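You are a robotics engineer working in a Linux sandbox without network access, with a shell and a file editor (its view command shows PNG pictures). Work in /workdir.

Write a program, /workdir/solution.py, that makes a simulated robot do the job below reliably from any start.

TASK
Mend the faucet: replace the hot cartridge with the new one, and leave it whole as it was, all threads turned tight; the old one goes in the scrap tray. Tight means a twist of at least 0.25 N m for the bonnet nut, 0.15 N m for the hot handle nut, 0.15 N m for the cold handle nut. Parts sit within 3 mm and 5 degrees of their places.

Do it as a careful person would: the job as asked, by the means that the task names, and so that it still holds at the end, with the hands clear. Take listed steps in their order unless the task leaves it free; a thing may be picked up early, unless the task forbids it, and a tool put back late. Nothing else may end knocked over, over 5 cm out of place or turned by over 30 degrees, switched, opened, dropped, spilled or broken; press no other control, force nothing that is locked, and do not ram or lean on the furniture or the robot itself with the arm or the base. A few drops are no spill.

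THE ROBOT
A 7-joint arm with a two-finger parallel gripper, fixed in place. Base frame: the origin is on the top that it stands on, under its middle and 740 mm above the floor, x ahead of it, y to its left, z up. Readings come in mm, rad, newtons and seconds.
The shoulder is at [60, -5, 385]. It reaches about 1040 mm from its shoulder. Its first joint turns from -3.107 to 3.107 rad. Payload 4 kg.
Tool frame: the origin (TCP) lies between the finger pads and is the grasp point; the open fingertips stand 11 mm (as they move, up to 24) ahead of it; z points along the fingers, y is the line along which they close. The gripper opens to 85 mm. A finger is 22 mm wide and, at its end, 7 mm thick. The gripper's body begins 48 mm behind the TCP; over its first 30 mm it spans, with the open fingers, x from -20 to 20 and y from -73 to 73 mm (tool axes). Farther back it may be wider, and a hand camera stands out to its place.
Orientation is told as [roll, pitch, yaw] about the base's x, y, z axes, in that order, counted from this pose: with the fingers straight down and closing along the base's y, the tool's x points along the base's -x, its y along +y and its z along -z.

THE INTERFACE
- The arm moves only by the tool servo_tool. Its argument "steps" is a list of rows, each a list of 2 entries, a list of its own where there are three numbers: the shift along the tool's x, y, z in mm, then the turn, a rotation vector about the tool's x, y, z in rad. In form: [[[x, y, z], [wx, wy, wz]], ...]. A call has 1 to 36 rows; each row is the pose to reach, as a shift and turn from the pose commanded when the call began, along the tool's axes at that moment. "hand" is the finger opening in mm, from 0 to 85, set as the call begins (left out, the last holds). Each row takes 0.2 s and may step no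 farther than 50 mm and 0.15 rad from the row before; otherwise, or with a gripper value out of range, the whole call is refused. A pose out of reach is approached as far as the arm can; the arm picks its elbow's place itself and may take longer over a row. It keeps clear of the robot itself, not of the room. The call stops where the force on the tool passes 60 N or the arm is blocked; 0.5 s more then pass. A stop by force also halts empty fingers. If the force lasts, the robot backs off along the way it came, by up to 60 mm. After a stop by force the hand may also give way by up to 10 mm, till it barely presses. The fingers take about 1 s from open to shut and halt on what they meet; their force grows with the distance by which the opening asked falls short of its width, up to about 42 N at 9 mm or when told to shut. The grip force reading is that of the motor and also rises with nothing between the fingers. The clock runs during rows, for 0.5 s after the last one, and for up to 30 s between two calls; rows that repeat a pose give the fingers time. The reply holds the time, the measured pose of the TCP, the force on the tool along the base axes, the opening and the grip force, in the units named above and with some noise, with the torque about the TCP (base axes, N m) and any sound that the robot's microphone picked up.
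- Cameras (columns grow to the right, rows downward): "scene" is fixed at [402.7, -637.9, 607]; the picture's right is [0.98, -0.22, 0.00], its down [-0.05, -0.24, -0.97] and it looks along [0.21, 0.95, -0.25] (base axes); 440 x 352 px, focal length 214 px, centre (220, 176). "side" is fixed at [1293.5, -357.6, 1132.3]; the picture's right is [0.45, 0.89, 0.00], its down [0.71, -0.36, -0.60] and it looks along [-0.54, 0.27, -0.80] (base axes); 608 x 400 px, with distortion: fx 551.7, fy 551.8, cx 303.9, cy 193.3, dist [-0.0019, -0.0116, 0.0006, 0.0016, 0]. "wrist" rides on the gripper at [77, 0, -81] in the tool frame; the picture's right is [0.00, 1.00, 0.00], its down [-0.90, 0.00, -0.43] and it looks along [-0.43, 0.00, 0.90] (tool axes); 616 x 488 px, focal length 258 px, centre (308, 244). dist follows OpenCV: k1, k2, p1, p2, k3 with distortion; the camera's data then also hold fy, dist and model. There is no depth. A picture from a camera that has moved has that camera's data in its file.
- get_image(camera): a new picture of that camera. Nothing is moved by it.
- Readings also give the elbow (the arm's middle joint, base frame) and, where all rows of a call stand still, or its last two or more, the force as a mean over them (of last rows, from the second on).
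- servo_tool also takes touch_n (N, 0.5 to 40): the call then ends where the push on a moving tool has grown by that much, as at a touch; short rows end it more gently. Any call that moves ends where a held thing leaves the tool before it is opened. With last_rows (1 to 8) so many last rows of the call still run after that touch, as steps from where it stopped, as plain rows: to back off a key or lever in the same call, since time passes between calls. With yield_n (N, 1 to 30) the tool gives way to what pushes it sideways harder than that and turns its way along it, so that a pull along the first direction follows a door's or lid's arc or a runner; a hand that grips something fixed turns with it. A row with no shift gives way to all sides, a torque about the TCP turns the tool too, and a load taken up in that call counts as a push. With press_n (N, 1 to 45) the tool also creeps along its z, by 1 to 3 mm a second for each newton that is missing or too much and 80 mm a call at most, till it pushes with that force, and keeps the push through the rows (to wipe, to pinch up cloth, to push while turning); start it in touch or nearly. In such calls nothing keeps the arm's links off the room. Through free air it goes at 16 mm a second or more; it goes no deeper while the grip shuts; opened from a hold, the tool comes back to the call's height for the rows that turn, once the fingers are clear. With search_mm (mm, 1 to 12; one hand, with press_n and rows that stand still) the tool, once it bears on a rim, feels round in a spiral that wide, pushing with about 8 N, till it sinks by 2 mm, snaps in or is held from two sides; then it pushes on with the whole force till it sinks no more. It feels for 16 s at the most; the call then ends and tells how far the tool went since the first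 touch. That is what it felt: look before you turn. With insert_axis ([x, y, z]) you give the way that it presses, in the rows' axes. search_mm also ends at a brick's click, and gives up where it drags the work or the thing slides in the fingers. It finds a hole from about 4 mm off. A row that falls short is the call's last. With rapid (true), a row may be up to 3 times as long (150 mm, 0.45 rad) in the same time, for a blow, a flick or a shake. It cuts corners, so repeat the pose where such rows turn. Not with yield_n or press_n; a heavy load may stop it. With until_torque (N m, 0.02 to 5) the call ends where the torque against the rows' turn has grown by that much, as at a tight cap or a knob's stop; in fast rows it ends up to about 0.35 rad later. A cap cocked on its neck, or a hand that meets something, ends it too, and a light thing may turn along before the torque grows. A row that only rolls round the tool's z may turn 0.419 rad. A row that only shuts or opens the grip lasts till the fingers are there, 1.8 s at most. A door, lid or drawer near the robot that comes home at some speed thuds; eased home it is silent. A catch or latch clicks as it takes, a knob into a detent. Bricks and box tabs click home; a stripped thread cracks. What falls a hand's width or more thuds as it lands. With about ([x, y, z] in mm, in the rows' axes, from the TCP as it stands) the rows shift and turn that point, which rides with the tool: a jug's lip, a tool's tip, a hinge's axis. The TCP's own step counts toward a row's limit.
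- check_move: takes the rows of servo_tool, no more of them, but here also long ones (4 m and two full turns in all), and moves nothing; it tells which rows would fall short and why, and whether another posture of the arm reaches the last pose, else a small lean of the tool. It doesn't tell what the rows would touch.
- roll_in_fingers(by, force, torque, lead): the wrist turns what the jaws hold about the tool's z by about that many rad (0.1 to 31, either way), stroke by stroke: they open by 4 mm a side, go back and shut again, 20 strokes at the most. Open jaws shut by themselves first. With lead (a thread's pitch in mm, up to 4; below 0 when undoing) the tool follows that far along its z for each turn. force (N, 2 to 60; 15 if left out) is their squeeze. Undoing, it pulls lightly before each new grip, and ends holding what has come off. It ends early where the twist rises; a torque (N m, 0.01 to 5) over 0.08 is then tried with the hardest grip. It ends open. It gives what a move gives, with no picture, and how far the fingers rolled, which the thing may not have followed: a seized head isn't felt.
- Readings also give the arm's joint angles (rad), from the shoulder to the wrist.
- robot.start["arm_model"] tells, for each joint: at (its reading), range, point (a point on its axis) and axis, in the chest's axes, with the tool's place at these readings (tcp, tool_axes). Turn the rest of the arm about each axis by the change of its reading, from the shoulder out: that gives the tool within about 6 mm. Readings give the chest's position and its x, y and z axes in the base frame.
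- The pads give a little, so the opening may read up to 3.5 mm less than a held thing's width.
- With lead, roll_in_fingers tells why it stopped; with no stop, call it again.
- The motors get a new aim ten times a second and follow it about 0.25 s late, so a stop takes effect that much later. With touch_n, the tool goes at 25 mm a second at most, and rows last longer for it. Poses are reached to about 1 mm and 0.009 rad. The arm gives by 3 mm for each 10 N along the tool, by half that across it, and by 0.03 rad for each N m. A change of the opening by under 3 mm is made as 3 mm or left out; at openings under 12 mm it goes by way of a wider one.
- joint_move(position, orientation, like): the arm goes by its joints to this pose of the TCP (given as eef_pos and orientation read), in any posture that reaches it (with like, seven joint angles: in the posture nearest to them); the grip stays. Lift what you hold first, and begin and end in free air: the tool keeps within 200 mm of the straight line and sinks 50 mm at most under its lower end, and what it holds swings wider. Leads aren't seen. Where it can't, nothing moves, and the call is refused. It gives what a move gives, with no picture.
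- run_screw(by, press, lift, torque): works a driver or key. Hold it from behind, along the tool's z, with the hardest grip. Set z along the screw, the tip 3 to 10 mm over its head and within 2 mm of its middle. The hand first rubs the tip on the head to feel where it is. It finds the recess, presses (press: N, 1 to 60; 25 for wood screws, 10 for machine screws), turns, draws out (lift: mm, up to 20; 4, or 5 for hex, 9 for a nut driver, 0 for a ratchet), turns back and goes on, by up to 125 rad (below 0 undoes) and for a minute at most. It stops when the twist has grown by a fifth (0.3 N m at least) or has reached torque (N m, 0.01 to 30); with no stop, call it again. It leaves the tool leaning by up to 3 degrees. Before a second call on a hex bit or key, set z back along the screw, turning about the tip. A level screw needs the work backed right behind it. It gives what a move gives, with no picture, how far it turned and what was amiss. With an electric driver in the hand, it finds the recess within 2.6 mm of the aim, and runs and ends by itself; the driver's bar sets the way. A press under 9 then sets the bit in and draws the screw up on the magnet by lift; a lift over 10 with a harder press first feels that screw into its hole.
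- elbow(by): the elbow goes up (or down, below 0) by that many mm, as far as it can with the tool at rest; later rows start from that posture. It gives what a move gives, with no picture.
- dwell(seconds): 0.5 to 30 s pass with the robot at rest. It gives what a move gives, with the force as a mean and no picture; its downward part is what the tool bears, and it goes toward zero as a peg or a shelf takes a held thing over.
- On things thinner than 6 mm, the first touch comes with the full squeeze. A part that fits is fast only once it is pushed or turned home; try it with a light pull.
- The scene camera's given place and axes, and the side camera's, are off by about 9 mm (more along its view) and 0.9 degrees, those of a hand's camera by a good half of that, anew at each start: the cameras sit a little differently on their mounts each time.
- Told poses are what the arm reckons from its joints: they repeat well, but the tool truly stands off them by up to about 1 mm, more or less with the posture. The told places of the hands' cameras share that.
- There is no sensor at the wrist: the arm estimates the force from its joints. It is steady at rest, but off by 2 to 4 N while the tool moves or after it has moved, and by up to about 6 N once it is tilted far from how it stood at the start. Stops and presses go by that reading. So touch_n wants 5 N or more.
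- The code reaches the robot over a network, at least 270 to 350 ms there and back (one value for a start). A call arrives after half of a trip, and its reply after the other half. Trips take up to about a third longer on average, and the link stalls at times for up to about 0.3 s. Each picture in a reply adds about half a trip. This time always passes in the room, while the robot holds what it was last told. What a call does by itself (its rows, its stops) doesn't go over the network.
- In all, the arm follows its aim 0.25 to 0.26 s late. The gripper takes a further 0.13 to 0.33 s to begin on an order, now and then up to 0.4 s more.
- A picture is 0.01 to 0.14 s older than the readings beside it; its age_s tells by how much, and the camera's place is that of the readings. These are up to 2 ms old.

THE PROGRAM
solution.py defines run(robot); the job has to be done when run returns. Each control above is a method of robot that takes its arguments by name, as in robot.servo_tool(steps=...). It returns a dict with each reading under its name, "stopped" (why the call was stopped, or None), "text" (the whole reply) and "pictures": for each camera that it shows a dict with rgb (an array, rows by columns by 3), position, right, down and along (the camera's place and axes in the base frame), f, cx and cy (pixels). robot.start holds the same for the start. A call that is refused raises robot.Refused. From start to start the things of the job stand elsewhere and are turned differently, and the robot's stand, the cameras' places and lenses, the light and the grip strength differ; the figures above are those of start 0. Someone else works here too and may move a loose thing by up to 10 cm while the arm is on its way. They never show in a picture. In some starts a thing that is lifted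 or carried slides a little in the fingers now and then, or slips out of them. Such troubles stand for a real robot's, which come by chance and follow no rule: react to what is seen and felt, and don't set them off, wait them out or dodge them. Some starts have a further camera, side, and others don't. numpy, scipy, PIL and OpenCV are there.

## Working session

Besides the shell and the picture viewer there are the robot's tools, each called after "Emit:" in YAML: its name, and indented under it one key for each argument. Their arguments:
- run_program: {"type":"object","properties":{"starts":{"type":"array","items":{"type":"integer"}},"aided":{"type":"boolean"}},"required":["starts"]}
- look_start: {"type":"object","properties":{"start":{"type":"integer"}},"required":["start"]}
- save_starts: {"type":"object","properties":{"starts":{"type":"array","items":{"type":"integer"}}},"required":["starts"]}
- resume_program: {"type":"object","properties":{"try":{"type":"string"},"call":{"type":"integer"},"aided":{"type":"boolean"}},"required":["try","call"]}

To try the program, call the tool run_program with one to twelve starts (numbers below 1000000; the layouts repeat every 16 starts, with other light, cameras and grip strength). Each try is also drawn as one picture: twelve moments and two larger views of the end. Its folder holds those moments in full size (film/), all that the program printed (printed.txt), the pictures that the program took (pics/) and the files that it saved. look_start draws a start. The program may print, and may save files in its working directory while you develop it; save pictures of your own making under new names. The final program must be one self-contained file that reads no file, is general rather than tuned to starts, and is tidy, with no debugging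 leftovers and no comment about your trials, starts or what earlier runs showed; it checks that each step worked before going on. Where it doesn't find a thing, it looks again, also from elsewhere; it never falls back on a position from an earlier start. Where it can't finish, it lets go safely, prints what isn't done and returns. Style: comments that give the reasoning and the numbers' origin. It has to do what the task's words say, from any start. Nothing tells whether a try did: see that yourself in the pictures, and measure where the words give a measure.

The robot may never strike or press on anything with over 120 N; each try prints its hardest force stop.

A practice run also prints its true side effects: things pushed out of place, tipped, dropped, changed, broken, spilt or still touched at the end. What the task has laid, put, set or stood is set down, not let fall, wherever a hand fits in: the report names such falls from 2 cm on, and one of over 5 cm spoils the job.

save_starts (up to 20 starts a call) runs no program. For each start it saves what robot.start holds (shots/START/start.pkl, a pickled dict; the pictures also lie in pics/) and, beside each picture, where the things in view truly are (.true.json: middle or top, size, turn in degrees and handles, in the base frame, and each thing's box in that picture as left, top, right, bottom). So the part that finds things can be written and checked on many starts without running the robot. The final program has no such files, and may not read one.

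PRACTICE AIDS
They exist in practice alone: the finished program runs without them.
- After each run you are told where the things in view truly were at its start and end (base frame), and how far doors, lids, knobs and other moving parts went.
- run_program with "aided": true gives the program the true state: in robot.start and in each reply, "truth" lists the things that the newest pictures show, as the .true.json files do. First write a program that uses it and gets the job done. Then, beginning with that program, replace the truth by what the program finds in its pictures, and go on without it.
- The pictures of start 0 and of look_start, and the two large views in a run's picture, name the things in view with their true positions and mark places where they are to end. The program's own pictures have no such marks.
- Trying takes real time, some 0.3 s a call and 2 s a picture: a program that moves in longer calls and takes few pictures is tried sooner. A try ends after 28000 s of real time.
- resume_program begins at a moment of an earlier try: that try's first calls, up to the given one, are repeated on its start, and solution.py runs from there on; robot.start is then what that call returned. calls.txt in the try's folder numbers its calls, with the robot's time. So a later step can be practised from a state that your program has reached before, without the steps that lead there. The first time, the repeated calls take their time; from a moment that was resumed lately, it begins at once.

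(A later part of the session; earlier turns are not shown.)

View /tmp/a.png

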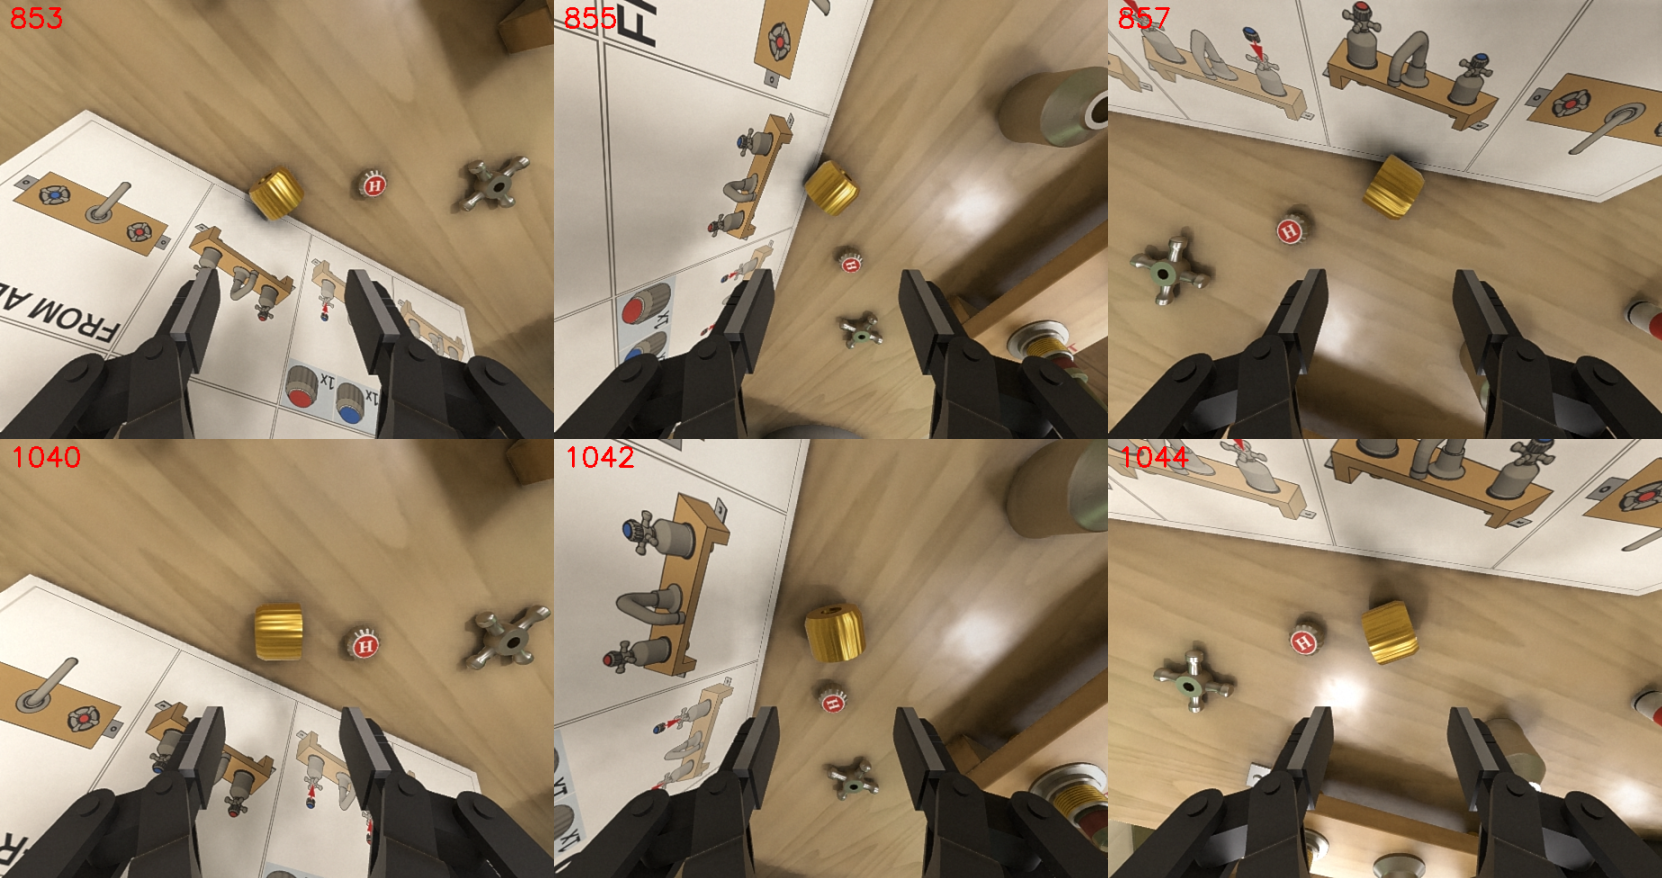

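```bash
cd /workdir; wc src/*.py; ls; ls dev
```

```text
  112   422  3242 src/a_geometry.py
  258  1494 11702 src/b_arm.py
  266  1713 12282 src/c_world.py
  413  2628 20923 src/d_vision.py
  850  5012 44457 src/e_job.py
 1899 11269 92606 total
__pycache__
dev
pics
runs
shots
solution.py
src
start0
base.py
dev.py
falls.py
geo.py
lib.py
log.py
mk.sh
mont.py
py
rounds.py
sheet.py
sub.py
t1.py
t2.py
t3.py
t4.py
t5.py
t6.py
t7.py
t8.py
tail.py
truth.py
```

```bash
cd /workdir; cat src/a_geometry.py src/b_arm.py
```

```text
"""Replaces the hot cartridge of a two-handle faucet.

The hot side comes apart from the top (handle nut, cross handle, trim bell, bonnet nut), the parts wait
on the table, the old cartridge goes into the scrap tray, and the stack is rebuilt round the new one.
Everything is found with the wrist camera, whose mount is calibrated on the faucet itself.
Lengths are in mm, angles in rad, forces in N, all in the base frame unless a name says otherwise.
"""
from collections import namedtuple
from contextlib import suppress
from dataclasses import dataclass, replace
from functools import cached_property, lru_cache
from itertools import chain, islice, product

import cv2
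import numpy as np
from scipy import ndimage, optimize
from scipy.spatial.transform import Rotation

UP = np.array([0.0, 0.0, 1.0])
TURN = 2 * np.pi


class Failure(Exception):
    """A step that could not be completed."""


class Mishap(Failure):
    """A grip that missed or was lost, or a thing that was not where it had been: worth another try."""


# ---------------------------------------------------------------------------------------- geometry

def vec(*values):
    return np.array(values, float)


def unit(v):
    return v / np.linalg.norm(v, axis=-1, keepdims=True)


def wrap(angle):
    return (angle + np.pi) % TURN - np.pi


def rot(rotvec):
    return Rotation.from_rotvec(rotvec).as_matrix()


def rotvec(R):
    return Rotation.from_matrix(R).as_rotvec()


def swing(a, b):
    """Rotation vector of the shortest turn from direction a to direction b."""
    axis = np.cross(a, b)
    sine = np.linalg.norm(axis)
    if sine < 1e-9:
        return np.zeros(3) if a @ b > 0 else np.pi * unit(np.cross(a, [0.6, 0.8, 0.1]))
    return axis / sine * np.arctan2(sine, a @ b)


class Pose(namedtuple("Pose", "p R")):
    """A frame: its origin p, and its axes as the columns of R."""

    def __matmul__(self, other):
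        return Pose(self.p + self.R @ other.p, self.R @ other.R)

    def inverse(self):
        return Pose(-self.R.T @ self.p, self.R.T)

    def out(self, points):
        """Points given in this frame, told in its parent frame."""
        return np.asarray(points, float) @ self.R.T + self.p

    def into(self, points):
        return (np.asarray(points, float) - self.p) @ self.R

    def raised(self, height):
        return Pose(self.p + height * UP, self.R)

    def shifted(self, shift):
        return Pose(self.p + shift, self.R)

    def backed(self, distance):
        return Pose(self.p - distance * self.axis, self.R)

    def spun(self, angle, about):
        """This frame, turned about the upright line through a point."""
        R = rot(angle * UP)
        return Pose(about + R @ (self.p - about), R @ self.R)

    @property
    def axis(self):
        return self.R[:, 2]

    @property
    def tilt(self):
        return np.arccos(np.clip(self.R[2, 2], -1, 1))

    @property
    def yaw(self):
        return np.arctan2(self.R[1, 0], self.R[0, 0])


def upright(p, yaw=0.0):
    return Pose(np.array(p, float), rot(yaw * UP))


def ring(radius, count, height=0.0):
    angles = np.arange(count) * TURN / count
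    return np.column_stack([radius * np.cos(angles), radius * np.sin(angles), np.full(count, height)])

# --------------------------------------------------------------------------------------------- arm

FINGERS_DOWN = np.diag([-1.0, 1.0, -1.0])
# From arm_model: the shoulder, the wrist centre's distance behind the TCP, and how near and far the
# elbow's range lets that centre be (243 and 735), less a margin.
SHOULDER = vec(60, 0, 385)
WRIST_BACK = 309.5
CAMERA = vec(77, 0, -81)
REACH = (246.0, 720.0)
# The elbow with the upper arm upright, and the forearm's length. A wrist nearer to that point would lean the
# upper arm backward, toward the post and the shelves behind the robot.
UPPER_ARM, FOREARM = 420.0, 314.0
ELBOW_UP = SHOULDER + UPPER_ARM * UP
# The last joint ends at 3.05; well before that the arm helps it by swinging its elbow far out.
ROLL_LIMIT = 2.5


def tool_axes(yaw, pitch=0.0):
    """Fingers down, then leaned about their closing line: a positive pitch raises the camera."""
    return rot(yaw * UP) @ FINGERS_DOWN @ rot([0, pitch, 0])


def wrist_of(pose):
    return pose.p - WRIST_BACK * pose.axis


def bearing(point):
    return np.arctan2(point[1] - SHOULDER[1], point[0] - SHOULDER[0])


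def lean_and_roll(pose):
    """The tool's lean from straight down, and the last joint's angle with the elbow straight up."""
    lean = swing(-UP, pose.axis)
    level = rot(-lean) @ pose.R @ FINGERS_DOWN
    return lean, wrap(np.arctan2(level[1, 0], level[0, 0]) - bearing(wrist_of(pose)) + np.pi)


def shortfall(pose):
    """The shift that brings the wrist to where the arm can have it."""
    wrist = wrist_of(pose)
    outward = unit((wrist - SHOULDER) * [1, 1, 0])
    nearest = np.sqrt(max(FOREARM ** 2 - (wrist - ELBOW_UP)[2] ** 2, 0))
    offset = wrist - SHOULDER + outward * max(nearest - (wrist - SHOULDER) @ outward, 0)
    return SHOULDER + unit(offset) * np.clip(np.linalg.norm(offset), *REACH) - wrist


def elbow_of(pose):
    """Where the elbow is when it is not swung aside."""
    offset = wrist_of(pose) - SHOULDER
    distance = np.linalg.norm(offset)
    rise = np.arccos(np.clip((distance ** 2 + UPPER_ARM ** 2 - FOREARM ** 2) / (2 * distance * UPPER_ARM), -1, 1))
    return SHOULDER + UPPER_ARM * rot(rise * unit(np.cross(offset, UP))) @ unit(offset)


def in_reach(pose):
    """The wrist bends by 2.04 at most. A lean turns the fifth joint, which uses up roll of the seventh."""
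    lean, roll = lean_and_roll(pose)
    return (np.linalg.norm(shortfall(pose)) < 1 and pose.axis @ unit(wrist_of(pose) - elbow_of(pose)) > np.cos(1.9)
            and abs(roll) <= ROLL_LIMIT - max(np.linalg.norm(lean) - 0.15, 0))


def stretch(points):
    return np.linalg.norm((points - SHOULDER)[..., :2], axis=-1)


def pulled_into_reach(pose):
    return Pose(pose.p + shortfall(pose), pose.R)


def leaned_into_reach(pose):
    """Makes up for the last 10 mm of reach by leaning the tool about its fingertips; the pads take that."""
    shift = shortfall(pose)
    shift *= 10 / max(np.linalg.norm(shift), 10)
    tips, R = pose.out([0, 0, 20]), rot(np.cross(shift, pose.axis) / WRIST_BACK) @ pose.R
    return Pose(tips - 20 * R[:, 2], R)


def tip_lead(opening):
    """How far the fingertips stand ahead of the TCP: 11 when open, 24 when shut, on links 57 long."""
    return 24.0 - 54.0 * (1 - np.sqrt(1 - (opening / 114.3 - 0.094) ** 2))


def straight(a, b, step):
    """Rows on the straight way from a to b."""
    turn = rotvec(a.R.T @ b.R)
    count = int(max(np.linalg.norm(b.p - a.p) / step, np.linalg.norm(turn) / 0.12)) + 1
    return [Pose(a.p + (b.p - a.p) * s, a.R @ rot(turn * s)) for s in np.arange(1, count + 1) / count]


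def sweep(a, b, step, roll_a=None):
    """Rows from a to b that swing the wrist round the shoulder and keep the last joint in its range."""
    def coordinates(pose):
        lean, roll = lean_and_roll(pose)
        wrist = wrist_of(pose)
        return np.r_[stretch(wrist), bearing(wrist), pose.p[2], roll, lean]

    def pose_at(c):
        R = rot(c[4:]) @ tool_axes(c[3] + c[1] - np.pi)
        p = SHOULDER + c[0] * vec(np.cos(c[1]), np.sin(c[1]), 0) + WRIST_BACK * R[:, 2]
        return pulled_into_reach(Pose(vec(p[0], p[1], c[2]), R))

    start, end = coordinates(a), coordinates(b)
    if roll_a is not None:
        start[3] = roll_a
    change = end - start
    angle = abs(change[3] + change[1]) + np.linalg.norm(change[4:])
    count = int(max(1.2 * np.linalg.norm(b.p - a.p) / step, angle / 0.12)) + 1
    return [pose_at(start + change * k / count) for k in range(1, count)] + [b]


class Arm:
    """Absolute moves on top of servo_tool, whose rows count from the pose last commanded."""

    def __init__(self, robot):
        self.robot = robot
        self.reply = robot.start
        self.aim = self.pose
        self.loaded = False
        self.shelf = None

    @property
    def pose(self):
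        R = Rotation.from_euler("xyz", self.reply["orientation"]).as_matrix() @ FINGERS_DOWN
        return Pose(np.array(self.reply["eef_pos"], float), R)

    @property
    def roll(self):
        joint = self.reply["joint angles"][6]
        return joint + wrap(lean_and_roll(self.aim)[1] - joint)

    @property
    def opening(self):
        return self.reply["opening"]

    @property
    def contorted(self):
        """A lean past the forearm's line can leave the wrist folded the other way, its roll half a turn off."""
        return abs(wrap(self.reply["joint angles"][4])) > 2

    def servo(self, rows, end, **options):
        """One call that ends on the pose end; True if it got there."""
        self.reply = self.robot.servo_tool(steps=[[list(map(float, v)) for v in row] for row in rows], **options)
        done = not self.reply["stopped"] and "out of reach" not in self.reply["text"]
        self.aim = end if done else self.pose
        if self.loaded and (self.opening < 3 or "left the tool" in self.reply["text"]):
            raise Mishap("it slipped out of the fingers")
        return done

    def follow(self, poses, **options):
        """Runs the poses as rows and comes to rest on the last; False if it was stopped on the way."""
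        poses = list(poses)
        while poses:
            # 22 rows of 0.12 rad keep each row's rotation vector under half a turn.
            batch, poses = poses[:22], poses[22:]
            steps = [self.aim.inverse() @ pose for pose in batch]
            rows = [(step.p, rotvec(step.R)) for step in steps]
            if not self.servo(rows + rows[-1:] * (not poses), batch[-1], **options):
                return False
        return True

    def can_follow(self, poses):
        """Asks the arm, as the way that its wrist folds in a steep lean depends on how it got there."""
        steps = [self.aim.inverse() @ poses[index] for index in np.unique(np.linspace(0, len(poses) - 1, 36).astype(int))]
        with suppress(self.robot.Refused):
            return "fall short" not in self.robot.check_move(steps=[[step.p.tolist(), rotvec(step.R).tolist()] for step in steps])["text"]
        return False

    def trust_reading(self, share):
        """In free air a miss is partly joint friction, partly a wrong idea of the commanded pose."""
        miss = self.aim.inverse() @ self.pose
        turn = rotvec(miss.R)
        if np.linalg.norm(miss.p) > 2.5 or np.linalg.norm(turn) > 0.025:
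            share = 1.0
        self.aim = self.aim @ Pose(miss.p * share, rot(turn * share))

    def glide(self, poses):
        """A move through free air. If something stops it, it goes back by three rows."""
        way = [self.aim] + poses
        # The elbow swings aside by itself as the wrist rolls, so near the shelf it is watched every few rows.
        watched = self.shelf is not None and self.shelf.distance(SHOULDER) < UPPER_ARM + 60
        count = 5 if watched else len(poses)
        for first in range(0, len(poses), count):
            if watched and self.shelf.distance(self.reply["elbow"]) < min(self.shelf.distance(elbow_of(self.aim)) - 20, 180):
                self.reply = self.robot.elbow(by=300)
            if not self.follow(poses[first:first + count]):
                why = self.reply["stopped"] or "out of reach"
                reached = np.argmin([np.linalg.norm(pose.out(CAMERA) - self.pose.out(CAMERA)) for pose in way])
                self.follow(straight(self.aim, way[max(reached - 3, 0)], 10))
                raise Mishap("the arm was stopped in free air: " + why)
        self.trust_reading(0.3)

    def line(self, goal, step=30.0):
        self.glide(straight(self.aim, goal, step))

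    def settle(self, goal):
        """Goes to the goal, and again if the joints' friction left it over 0.9 mm or 0.009 rad away."""
        for _ in range(3):
            self.line(goal)
            miss = goal.inverse() @ self.pose
            if max(np.linalg.norm(miss.p), 100 * np.linalg.norm(rotvec(miss.R))) <= 0.9:
                break

    def stroke(self, angle, lead=0.0):
        """Rolls the tool about its z (clockwise from above), advancing by the lead for each turn."""
        count = int(abs(angle) / 0.4) + 1
        rows = [(vec(0, 0, lead * a / TURN), vec(0, 0, a)) for a in angle * np.arange(1, count + 1) / count]
        if not self.servo(rows, self.aim @ Pose(rows[-1][0], rot(rows[-1][1]))):
            raise Mishap("the wrist was stopped in a turn")

    def twist(self, angle, torque, lead):
        """Turns a nut on by the angle at most, and opens; True if it stood the torque."""
        self.reply = self.robot.roll_in_fingers(by=angle, force=40, torque=torque, lead=lead)
        self.aim = self.pose
        return "rose to the torque" in (self.reply["stopped"] or "")

    def feel(self, goal, force=6.0, step=2.0):
        """Goes slowly toward the goal; True if a touch ended the move."""
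        return not self.follow(straight(self.aim, goal, step), touch_n=force)

    def shove(self, height, force):
        """Works the tool straight up or down by the height; False if that takes more than the force.

        Under load the arm gives sideways too, which would cock a part in its bore. So each short step is
        aimed anew from the reading, and at the end the load is let off.
        """
        start, way, done = self.aim, np.sign(height), False
        for _ in range(16):
            gone = self.pose.p[2] - start.p[2]
            done = (height - gone) * way < 1
            if done or -way * self.reply["contact_force"][2] > force:
                break
            self.follow([self.aim @ self.pose.inverse() @ leaned_into_reach(start.raised(gone + 4 * way))])
        self.follow(straight(self.aim, self.pose, 5))
        return done

    def find_hole(self):
        """Feels round for 3 mm under a light push."""
        self.follow([self.aim] * 14, press_n=8, search_mm=3)
        self.aim = self.pose

    def unfold(self, toward):
        """Goes high up, then by the joints into the plain posture: elbow up, fingers down, facing the point."""
        self.follow([pulled_into_reach(pose) for pose in straight(self.aim, self.aim.raised(420 - self.aim.p[2]), 25)])
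        angle = float(bearing(toward))
        position = [60 + 450 * np.cos(angle), 450 * np.sin(angle), 420]
        with suppress(self.robot.Refused):
            self.reply = self.robot.joint_move(position=list(map(float, position)), orientation=[0, 0, wrap(angle + np.pi)],
                                               like=[angle, 0.3, 0, 1.5, 0, 1.3, 0])
        self.aim = self.pose

    def grip(self, opening):
        self.servo([(np.zeros(3), np.zeros(3))], self.aim, hand=float(opening))

    def wait(self, seconds):
        self.reply = self.robot.dwell(seconds=seconds)

    def picture(self):
        return self.robot.get_image(camera="wrist")["pictures"]["wrist"]
```

```bash
cd /workdir; cat src/c_world.py
```

```text
# ------------------------------------------------------------------------------------------ things

# The faucet's frame stands on the table under the hot valve; x points to the cold one, y away from
# the spout. The sizes of the faucet, its parts, the tray and the leaflet are measured on the things.
VALVE_SPACING = 202.0
DISC_HEIGHT = 142.0
DISC_RADIUS = 8.2
HOT_DISC, COLD_DISC = vec(0, 0, DISC_HEIGHT), vec(VALVE_SPACING, 0, DISC_HEIGHT)
BORE_TOP, STEM_TOP = 78.0, 135.0
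TRAY_HALF, TRAY_FLOOR, TRAY_RIM = vec(75, 60), 4.0, 28.0
LEAFLET_HALF, LEAFLET_TOP, LEAFLET_DEPTH = 210.0, vec(0, 134, 265), 200.0


@dataclass(frozen=True, eq=False)
class Part:
    """A part of the hot valve, turned round its z axis. Its frame is at the middle of its foot."""
    name: str
    seat: float          # height of the foot in the whole faucet
    profile: tuple       # (radius, height) of its edges, from the rim of the lower hole to that of the upper
    paints: tuple        # (colour, radius, height) of rings on its coloured faces
    tips: float          # height of the fingertips over the foot when it is gripped from above,
    width: float         # and the opening then
    waist: float         # height of the middle of its widest stretch, where it is gripped when it has fallen
    rests: tuple         # the tilts, in degrees, of the faces that it can rest on
    spoke: tuple = ()    # profile of the four spokes, if it has any
    flutes: int = 0      # how many lines along its side stand for its flutes in a picture
    lead: float = 0.0    # pitch of the thread
    tight: float = 0.0   # the task's twist for it, N m

    @property
    def height(self):
        return self.profile[-1][1]

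    @property
    def middle(self):
        return self.height / 2 * UP

    @property
    def radius(self):
        return self.spoke[-1][1] if self.spoke else max(radius for radius, _ in self.profile)

    @property
    def size(self):
        """How far it reaches from its middle."""
        return max(self.radius, self.height / 2)

    @cached_property
    def pieces(self):
        """The turned bodies that it is made of: (frame, profile)."""
        ways = ring(1, 4) if self.spoke else []
        return [(upright([0, 0, 0]), np.array(self.profile))] + [
            (Pose(self.middle, rot(swing(UP, way))), np.array(self.spoke)) for way in ways]

    @cached_property
    def points(self):
        return np.vstack([frame.out(ring(radius, 16, z)) for frame, profile in self.pieces for radius, z in profile])

    def contains(self, points):
        """Which points lie inside it, by more than the few tenths that keep its own edges outside."""
        inside = False
        for frame, profile in self.pieces:
            x, y, z = np.moveaxis(frame.into(points), -1, 0)
            radius = np.interp(z, profile[:, 1], profile[:, 0]) - 0.4
            inside |= (np.hypot(x, y) < radius) & (z > profile[0, 1] + 0.3) & (z < profile[-1, 1] - 0.3)
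        return inside

    def solids(self, place):
        steps = [((self.radius, 0), (0, self.height))] if self.spoke else zip(self.profile, self.profile[1:])
        return [post(place, 0, 0, max(r0, r1), z0, z1) for (r0, z0), (r1, z1) in steps if z1 > z0]

    def resting(self, attitude, spot):
        """Its place in this attitude, with its middle over the spot and its lowest point level with it."""
        return Pose(spot - attitude @ self.middle * [1, 1, 0] - (self.points @ attitude[2]).min() * UP, attitude)

    @cached_property
    def attitudes(self):
        """The ways that it can come to rest, upright first, so finely stepped that its ends move by 6 mm."""
        yaws = np.arange(0, TURN / 4 if self.spoke else TURN, 6 / self.size)
        return [rot(yaw * UP) @ rot([0, np.radians(tilt), 0])
                for tilt in self.rests for yaw in (yaws if self.spoke or tilt % 180 else [0])]


NUT = Part("handle nut", 128, ((3.1, 0), (11.8, 0), (12.1, 11.3), (9, 14), (DISC_RADIUS, 14)),
           (("scarlet", 7.6, 14), ("scarlet", 6, 14), ("grey", 7.5, 0)),
           tips=2.5, width=25, waist=7, rests=(0, 90, 180), flutes=16, lead=0.8, tight=0.15)
HANDLE = Part("cross handle", 114, ((5, 0), (9.8, 0), (9.8, 14), (4.1, 14)), (),
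              tips=2.8, width=31, waist=7, rests=(0,), spoke=((3.7, 10), (3.7, 21), (5, 23), (5, 27), (3, 30)))
BELL = Part("trim bell", 55, ((19.8, 0), (24, 0), (23.2, 39.5), (11.2, 52), (10.5, 55), (7.1, 55)),
            (("black", 8, 0), ("black", 15, 0)), tips=23, width=48, waist=22, rests=(0, 91, 134, 180))
BONNET = Part("bonnet nut", 64, ((15.5, 0), (19, 0), (19, 24.5), (17, 29), (6.9, 29)),
              (("brass", 17, 0), ("brass", 19, 8), ("brass", 19, 20), ("brass", 12, 29)),
              tips=14, width=38.5, waist=13, rests=(0, 90, 180), lead=1.5, tight=0.25)
NEW = Part("new cartridge", 56,
           ((11, 0), (11, 18), (11, 26.5), (11, 33), (6.1, 33), (6.1, 57), (3.8, 57), (3.8, 69), (2.5, 69), (2.5, 78.5)),
           (("white", 11, 12), ("scarlet", 11, 21), ("scarlet", 11, 23.5), ("white", 8.6, 33), ("brass", 6.1, 41),
            ("brass", 6.1, 50), ("brass", 3.8, 63)), tips=38, width=12.8, waist=22, rests=(0, 90))
OLD = replace(NEW, name="old cartridge", paints=(("green", 11, 30), ("green", 6.1, 45), ("green", 3.8, 63)))
COVERS = (NUT, HANDLE, BELL, BONNET)


class Solid(namedtuple("Solid", "pose half radius height")):
    """A prism that stands on its pose. Its base is a rectangle of these half sides, grown by the radius."""

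    @property
    def top(self):
        return self.pose.p[2] + self.height

    def points(self, margin):
        xs, ys = np.outer(self.half, np.linspace(-1, 1, 5))
        core = np.array(list(product(xs, ys, np.linspace(0, self.height, 4))))
        return self.pose.out(core[:, None] + ring(self.radius + margin, 12)).reshape(-1, 3)

    def distance(self, points):
        local = self.pose.into(points)
        beside = abs(local[..., :2]) - self.half
        flat = np.linalg.norm(np.maximum(beside, 0), axis=-1) + np.minimum(beside.max(axis=-1), 0) - self.radius
        tall = abs(local[..., 2] - self.height / 2) - self.height / 2
        return np.hypot(np.maximum(flat, 0), np.maximum(tall, 0)) + np.minimum(np.maximum(flat, tall), 0)


def post(frame, x, y, radius, foot, top):
    return Solid(frame @ upright([x, y, foot]), np.zeros(2), radius, top - foot)


def block(frame, xs, ys, zs):
    corner = upright([np.mean(xs), np.mean(ys), zs[0]])
    return Solid(frame @ corner, vec(xs[1] - xs[0], ys[1] - ys[0]) / 2, 0.0, zs[1] - zs[0])


TABLE = block(upright([0, 0, 0]), (-2000, 2000), (-2000, 2000), (-40, 0))
ROBOT_STAND = block(upright([0, 0, 0]), (-150, 165), (-150, 270), (0, 105))


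def deck_board(faucet):
    return block(faucet, (-48, 250), (-50, 50), (39, 53))


def faucet_solids(faucet):
    """All of the faucet that stays in place."""
    middle = VALVE_SPACING / 2
    return [deck_board(faucet),
            block(faucet, (-48, -30), (-50, 50), (0, 40)),             # the deck's legs,
            block(faucet, (232, 250), (-50, 50), (0, 40)),
            block(faucet, (-78, -48), (-20, 20), (0, 6)),              # and the tabs that bolt them down
            block(faucet, (250, 280), (-20, 20), (0, 6)),
            post(faucet, 0, 0, 26, 0, 55),                             # the hot valve's body
            post(faucet, 0, 0, 18, 55, 76),
            post(faucet, VALVE_SPACING, 0, 30, 0, DISC_HEIGHT),        # the cold valve
            post(faucet, middle, 0, 26, 0, 64),                        # the spout's foot, riser, run and outlet
            post(faucet, middle, 0, 14, 64, 150),
            Solid(faucet @ upright([middle, -50, 128]), vec(0, 47), 11, 34),
            post(faucet, middle, -97, 13, 94, 150)]


def wall_shelf(faucet):
    return block(faucet, (-2000, 2000), (385, 600), (760, 1200))


def tray_floor(tray):
    return block(tray, *np.outer(TRAY_HALF, [-1, 1]), (0, TRAY_FLOOR))


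def tray_solids(tray):
    (x, y), wall = TRAY_HALF, 6
    sides = [((-x, -x + wall), (-y, y)), ((x - wall, x), (-y, y)), ((-x, x), (-y, -y + wall)), ((-x, x), (y - wall, y))]
    return [block(tray, xs, ys, (0, TRAY_RIM)) for xs, ys in sides]


def leaflet_solids(leaflet):
    """The leaning sheet, and the room behind it that its stand takes. The frame is on its lower edge."""
    span = (-LEAFLET_HALF, LEAFLET_HALF)
    sheet = leaflet @ Pose(np.zeros(3), rot(swing(UP, unit(LEAFLET_TOP))))
    return [block(sheet, span, (0, 60), (-30, np.linalg.norm(LEAFLET_TOP))),
            block(leaflet, span, (60, LEAFLET_DEPTH), (0, 120))]


PAD_HALF = 11.0
# A part that is tilted by less than this stands; one that is within this of half a turn stands on its head.
STANDING = 0.25


def on_end(place):
    return not STANDING < place.tilt < np.pi - STANDING


def hand_boxes(opening):
    """Boxes (x, y and z ranges in the tool frame) round the fingers, the palm, the cameras and the wrist."""
    y, z = opening / 2, tip_lead(opening)
    finger = [((-PAD_HALF, PAD_HALF), (y, y + 8), (z - 10, z)),
              ((-PAD_HALF, PAD_HALF), (y, y + 14), (z - 30, z - 10)),
              ((-14, 14), (y, y + 20), (z - 42, z - 30)),
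              ((-20, 20), (y - 3, y + 32), (z - 70, z - 42)),
              ((-20, 20), (20, max(y + 32, 66)), (-95, -55))]
    return (finger + [(xs, (-ys[1], -ys[0]), zs) for xs, ys, zs in finger]
            + [((-38, 38), (-43, 43), (-130, -58)), ((60, 112), (-22, 22), (-118, -68)),
               ((-58, 89), (-48, 48), (-175, -122)), ((-48, 48), (-48, 48), (-330, -175))])


@lru_cache
def hand_points(opening):
    """Points on those boxes: 7 mm apart on the pads, and coarser with the distance from the TCP."""
    clouds = []
    for box in hand_boxes(opening):
        spacing = 7 + 0.12 * max(-box[2][1], 0)
        axes = [np.linspace(low, high, int((high - low) / spacing) + 2) for low, high in box]
        grid = np.stack(np.meshgrid(*axes), axis=-1)
        surface = np.ones(grid.shape[:3], bool)
        surface[1:-1, 1:-1, 1:-1] = False
        clouds.append(grid[surface])
    return np.vstack(clouds)


def clearance(solids, poses, points):
    """The least distance to any solid of points that ride on these poses."""
    cloud = np.vstack([pose.out(points) for pose in poses])
    return min(solid.distance(cloud).min() for solid in solids)


class Grip(namedtuple("Grip", "part held width spare", defaults=[12])):
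    """How the pads have a part: its frame in the tool's, the opening then, and each finger's play on the way."""

    @property
    def opening(self):
        return round(self.width + 2 * self.spare)

    @property
    def body(self):
        return self.held.out(self.part.points)

    @property
    def way_in(self):
        """From this far back the fingertips are 12 mm short of the part."""
        return tip_lead(self.width) - self.body[:, 2].min() + 12


def grip_on(part, place, R, aside=0.0, higher=0.0, next_up=UP):
    """The tool's pose with the axes R on a part, and the grip.

    The pads reach 6 mm past the grip's point on the part's axis. The fingertips' corners stay off what the
    part rests on now, and off what it will rest on once the direction next_up has been turned upward.
    """
    standing = place.tilt < STANDING
    if standing:
        point, width, gap = part.tips + higher + 6, part.width, part.tips + higher
    elif abs(R[:, 1] @ place.axis) > 0.9:
        point, width, gap = part.height / 2, part.height, 2.5
    else:
        point, width, gap = part.waist, max(2 * part.radius, part.width), 2.5
    point, body = place.out(point * UP), place.out(part.points)

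    def fingertips(offset):
        tips = point - R @ [offset, 0, -6]
        for up in (UP, next_up):
            tips += up * max((body @ up).min() + gap + PAD_HALF * abs(R[:, 0] @ up) - tips @ up, 0)
        return tips

    def inset(tips):
        x, _, z = (tips - point) @ R
        return round(min(z, PAD_HALF - abs(x)), 1)

    # Leaning pads come lowest with one corner, so that is where they get most of a low part.
    tips = max((fingertips(aside + shift) for shift in ((0,) if standing else (0, 3, -3, 6, -6))), key=inset)
    pose = leaned_into_reach(Pose(tips - tip_lead(width) * R[:, 2], R))
    return pose, Grip(part, pose.inverse() @ place, width)
```

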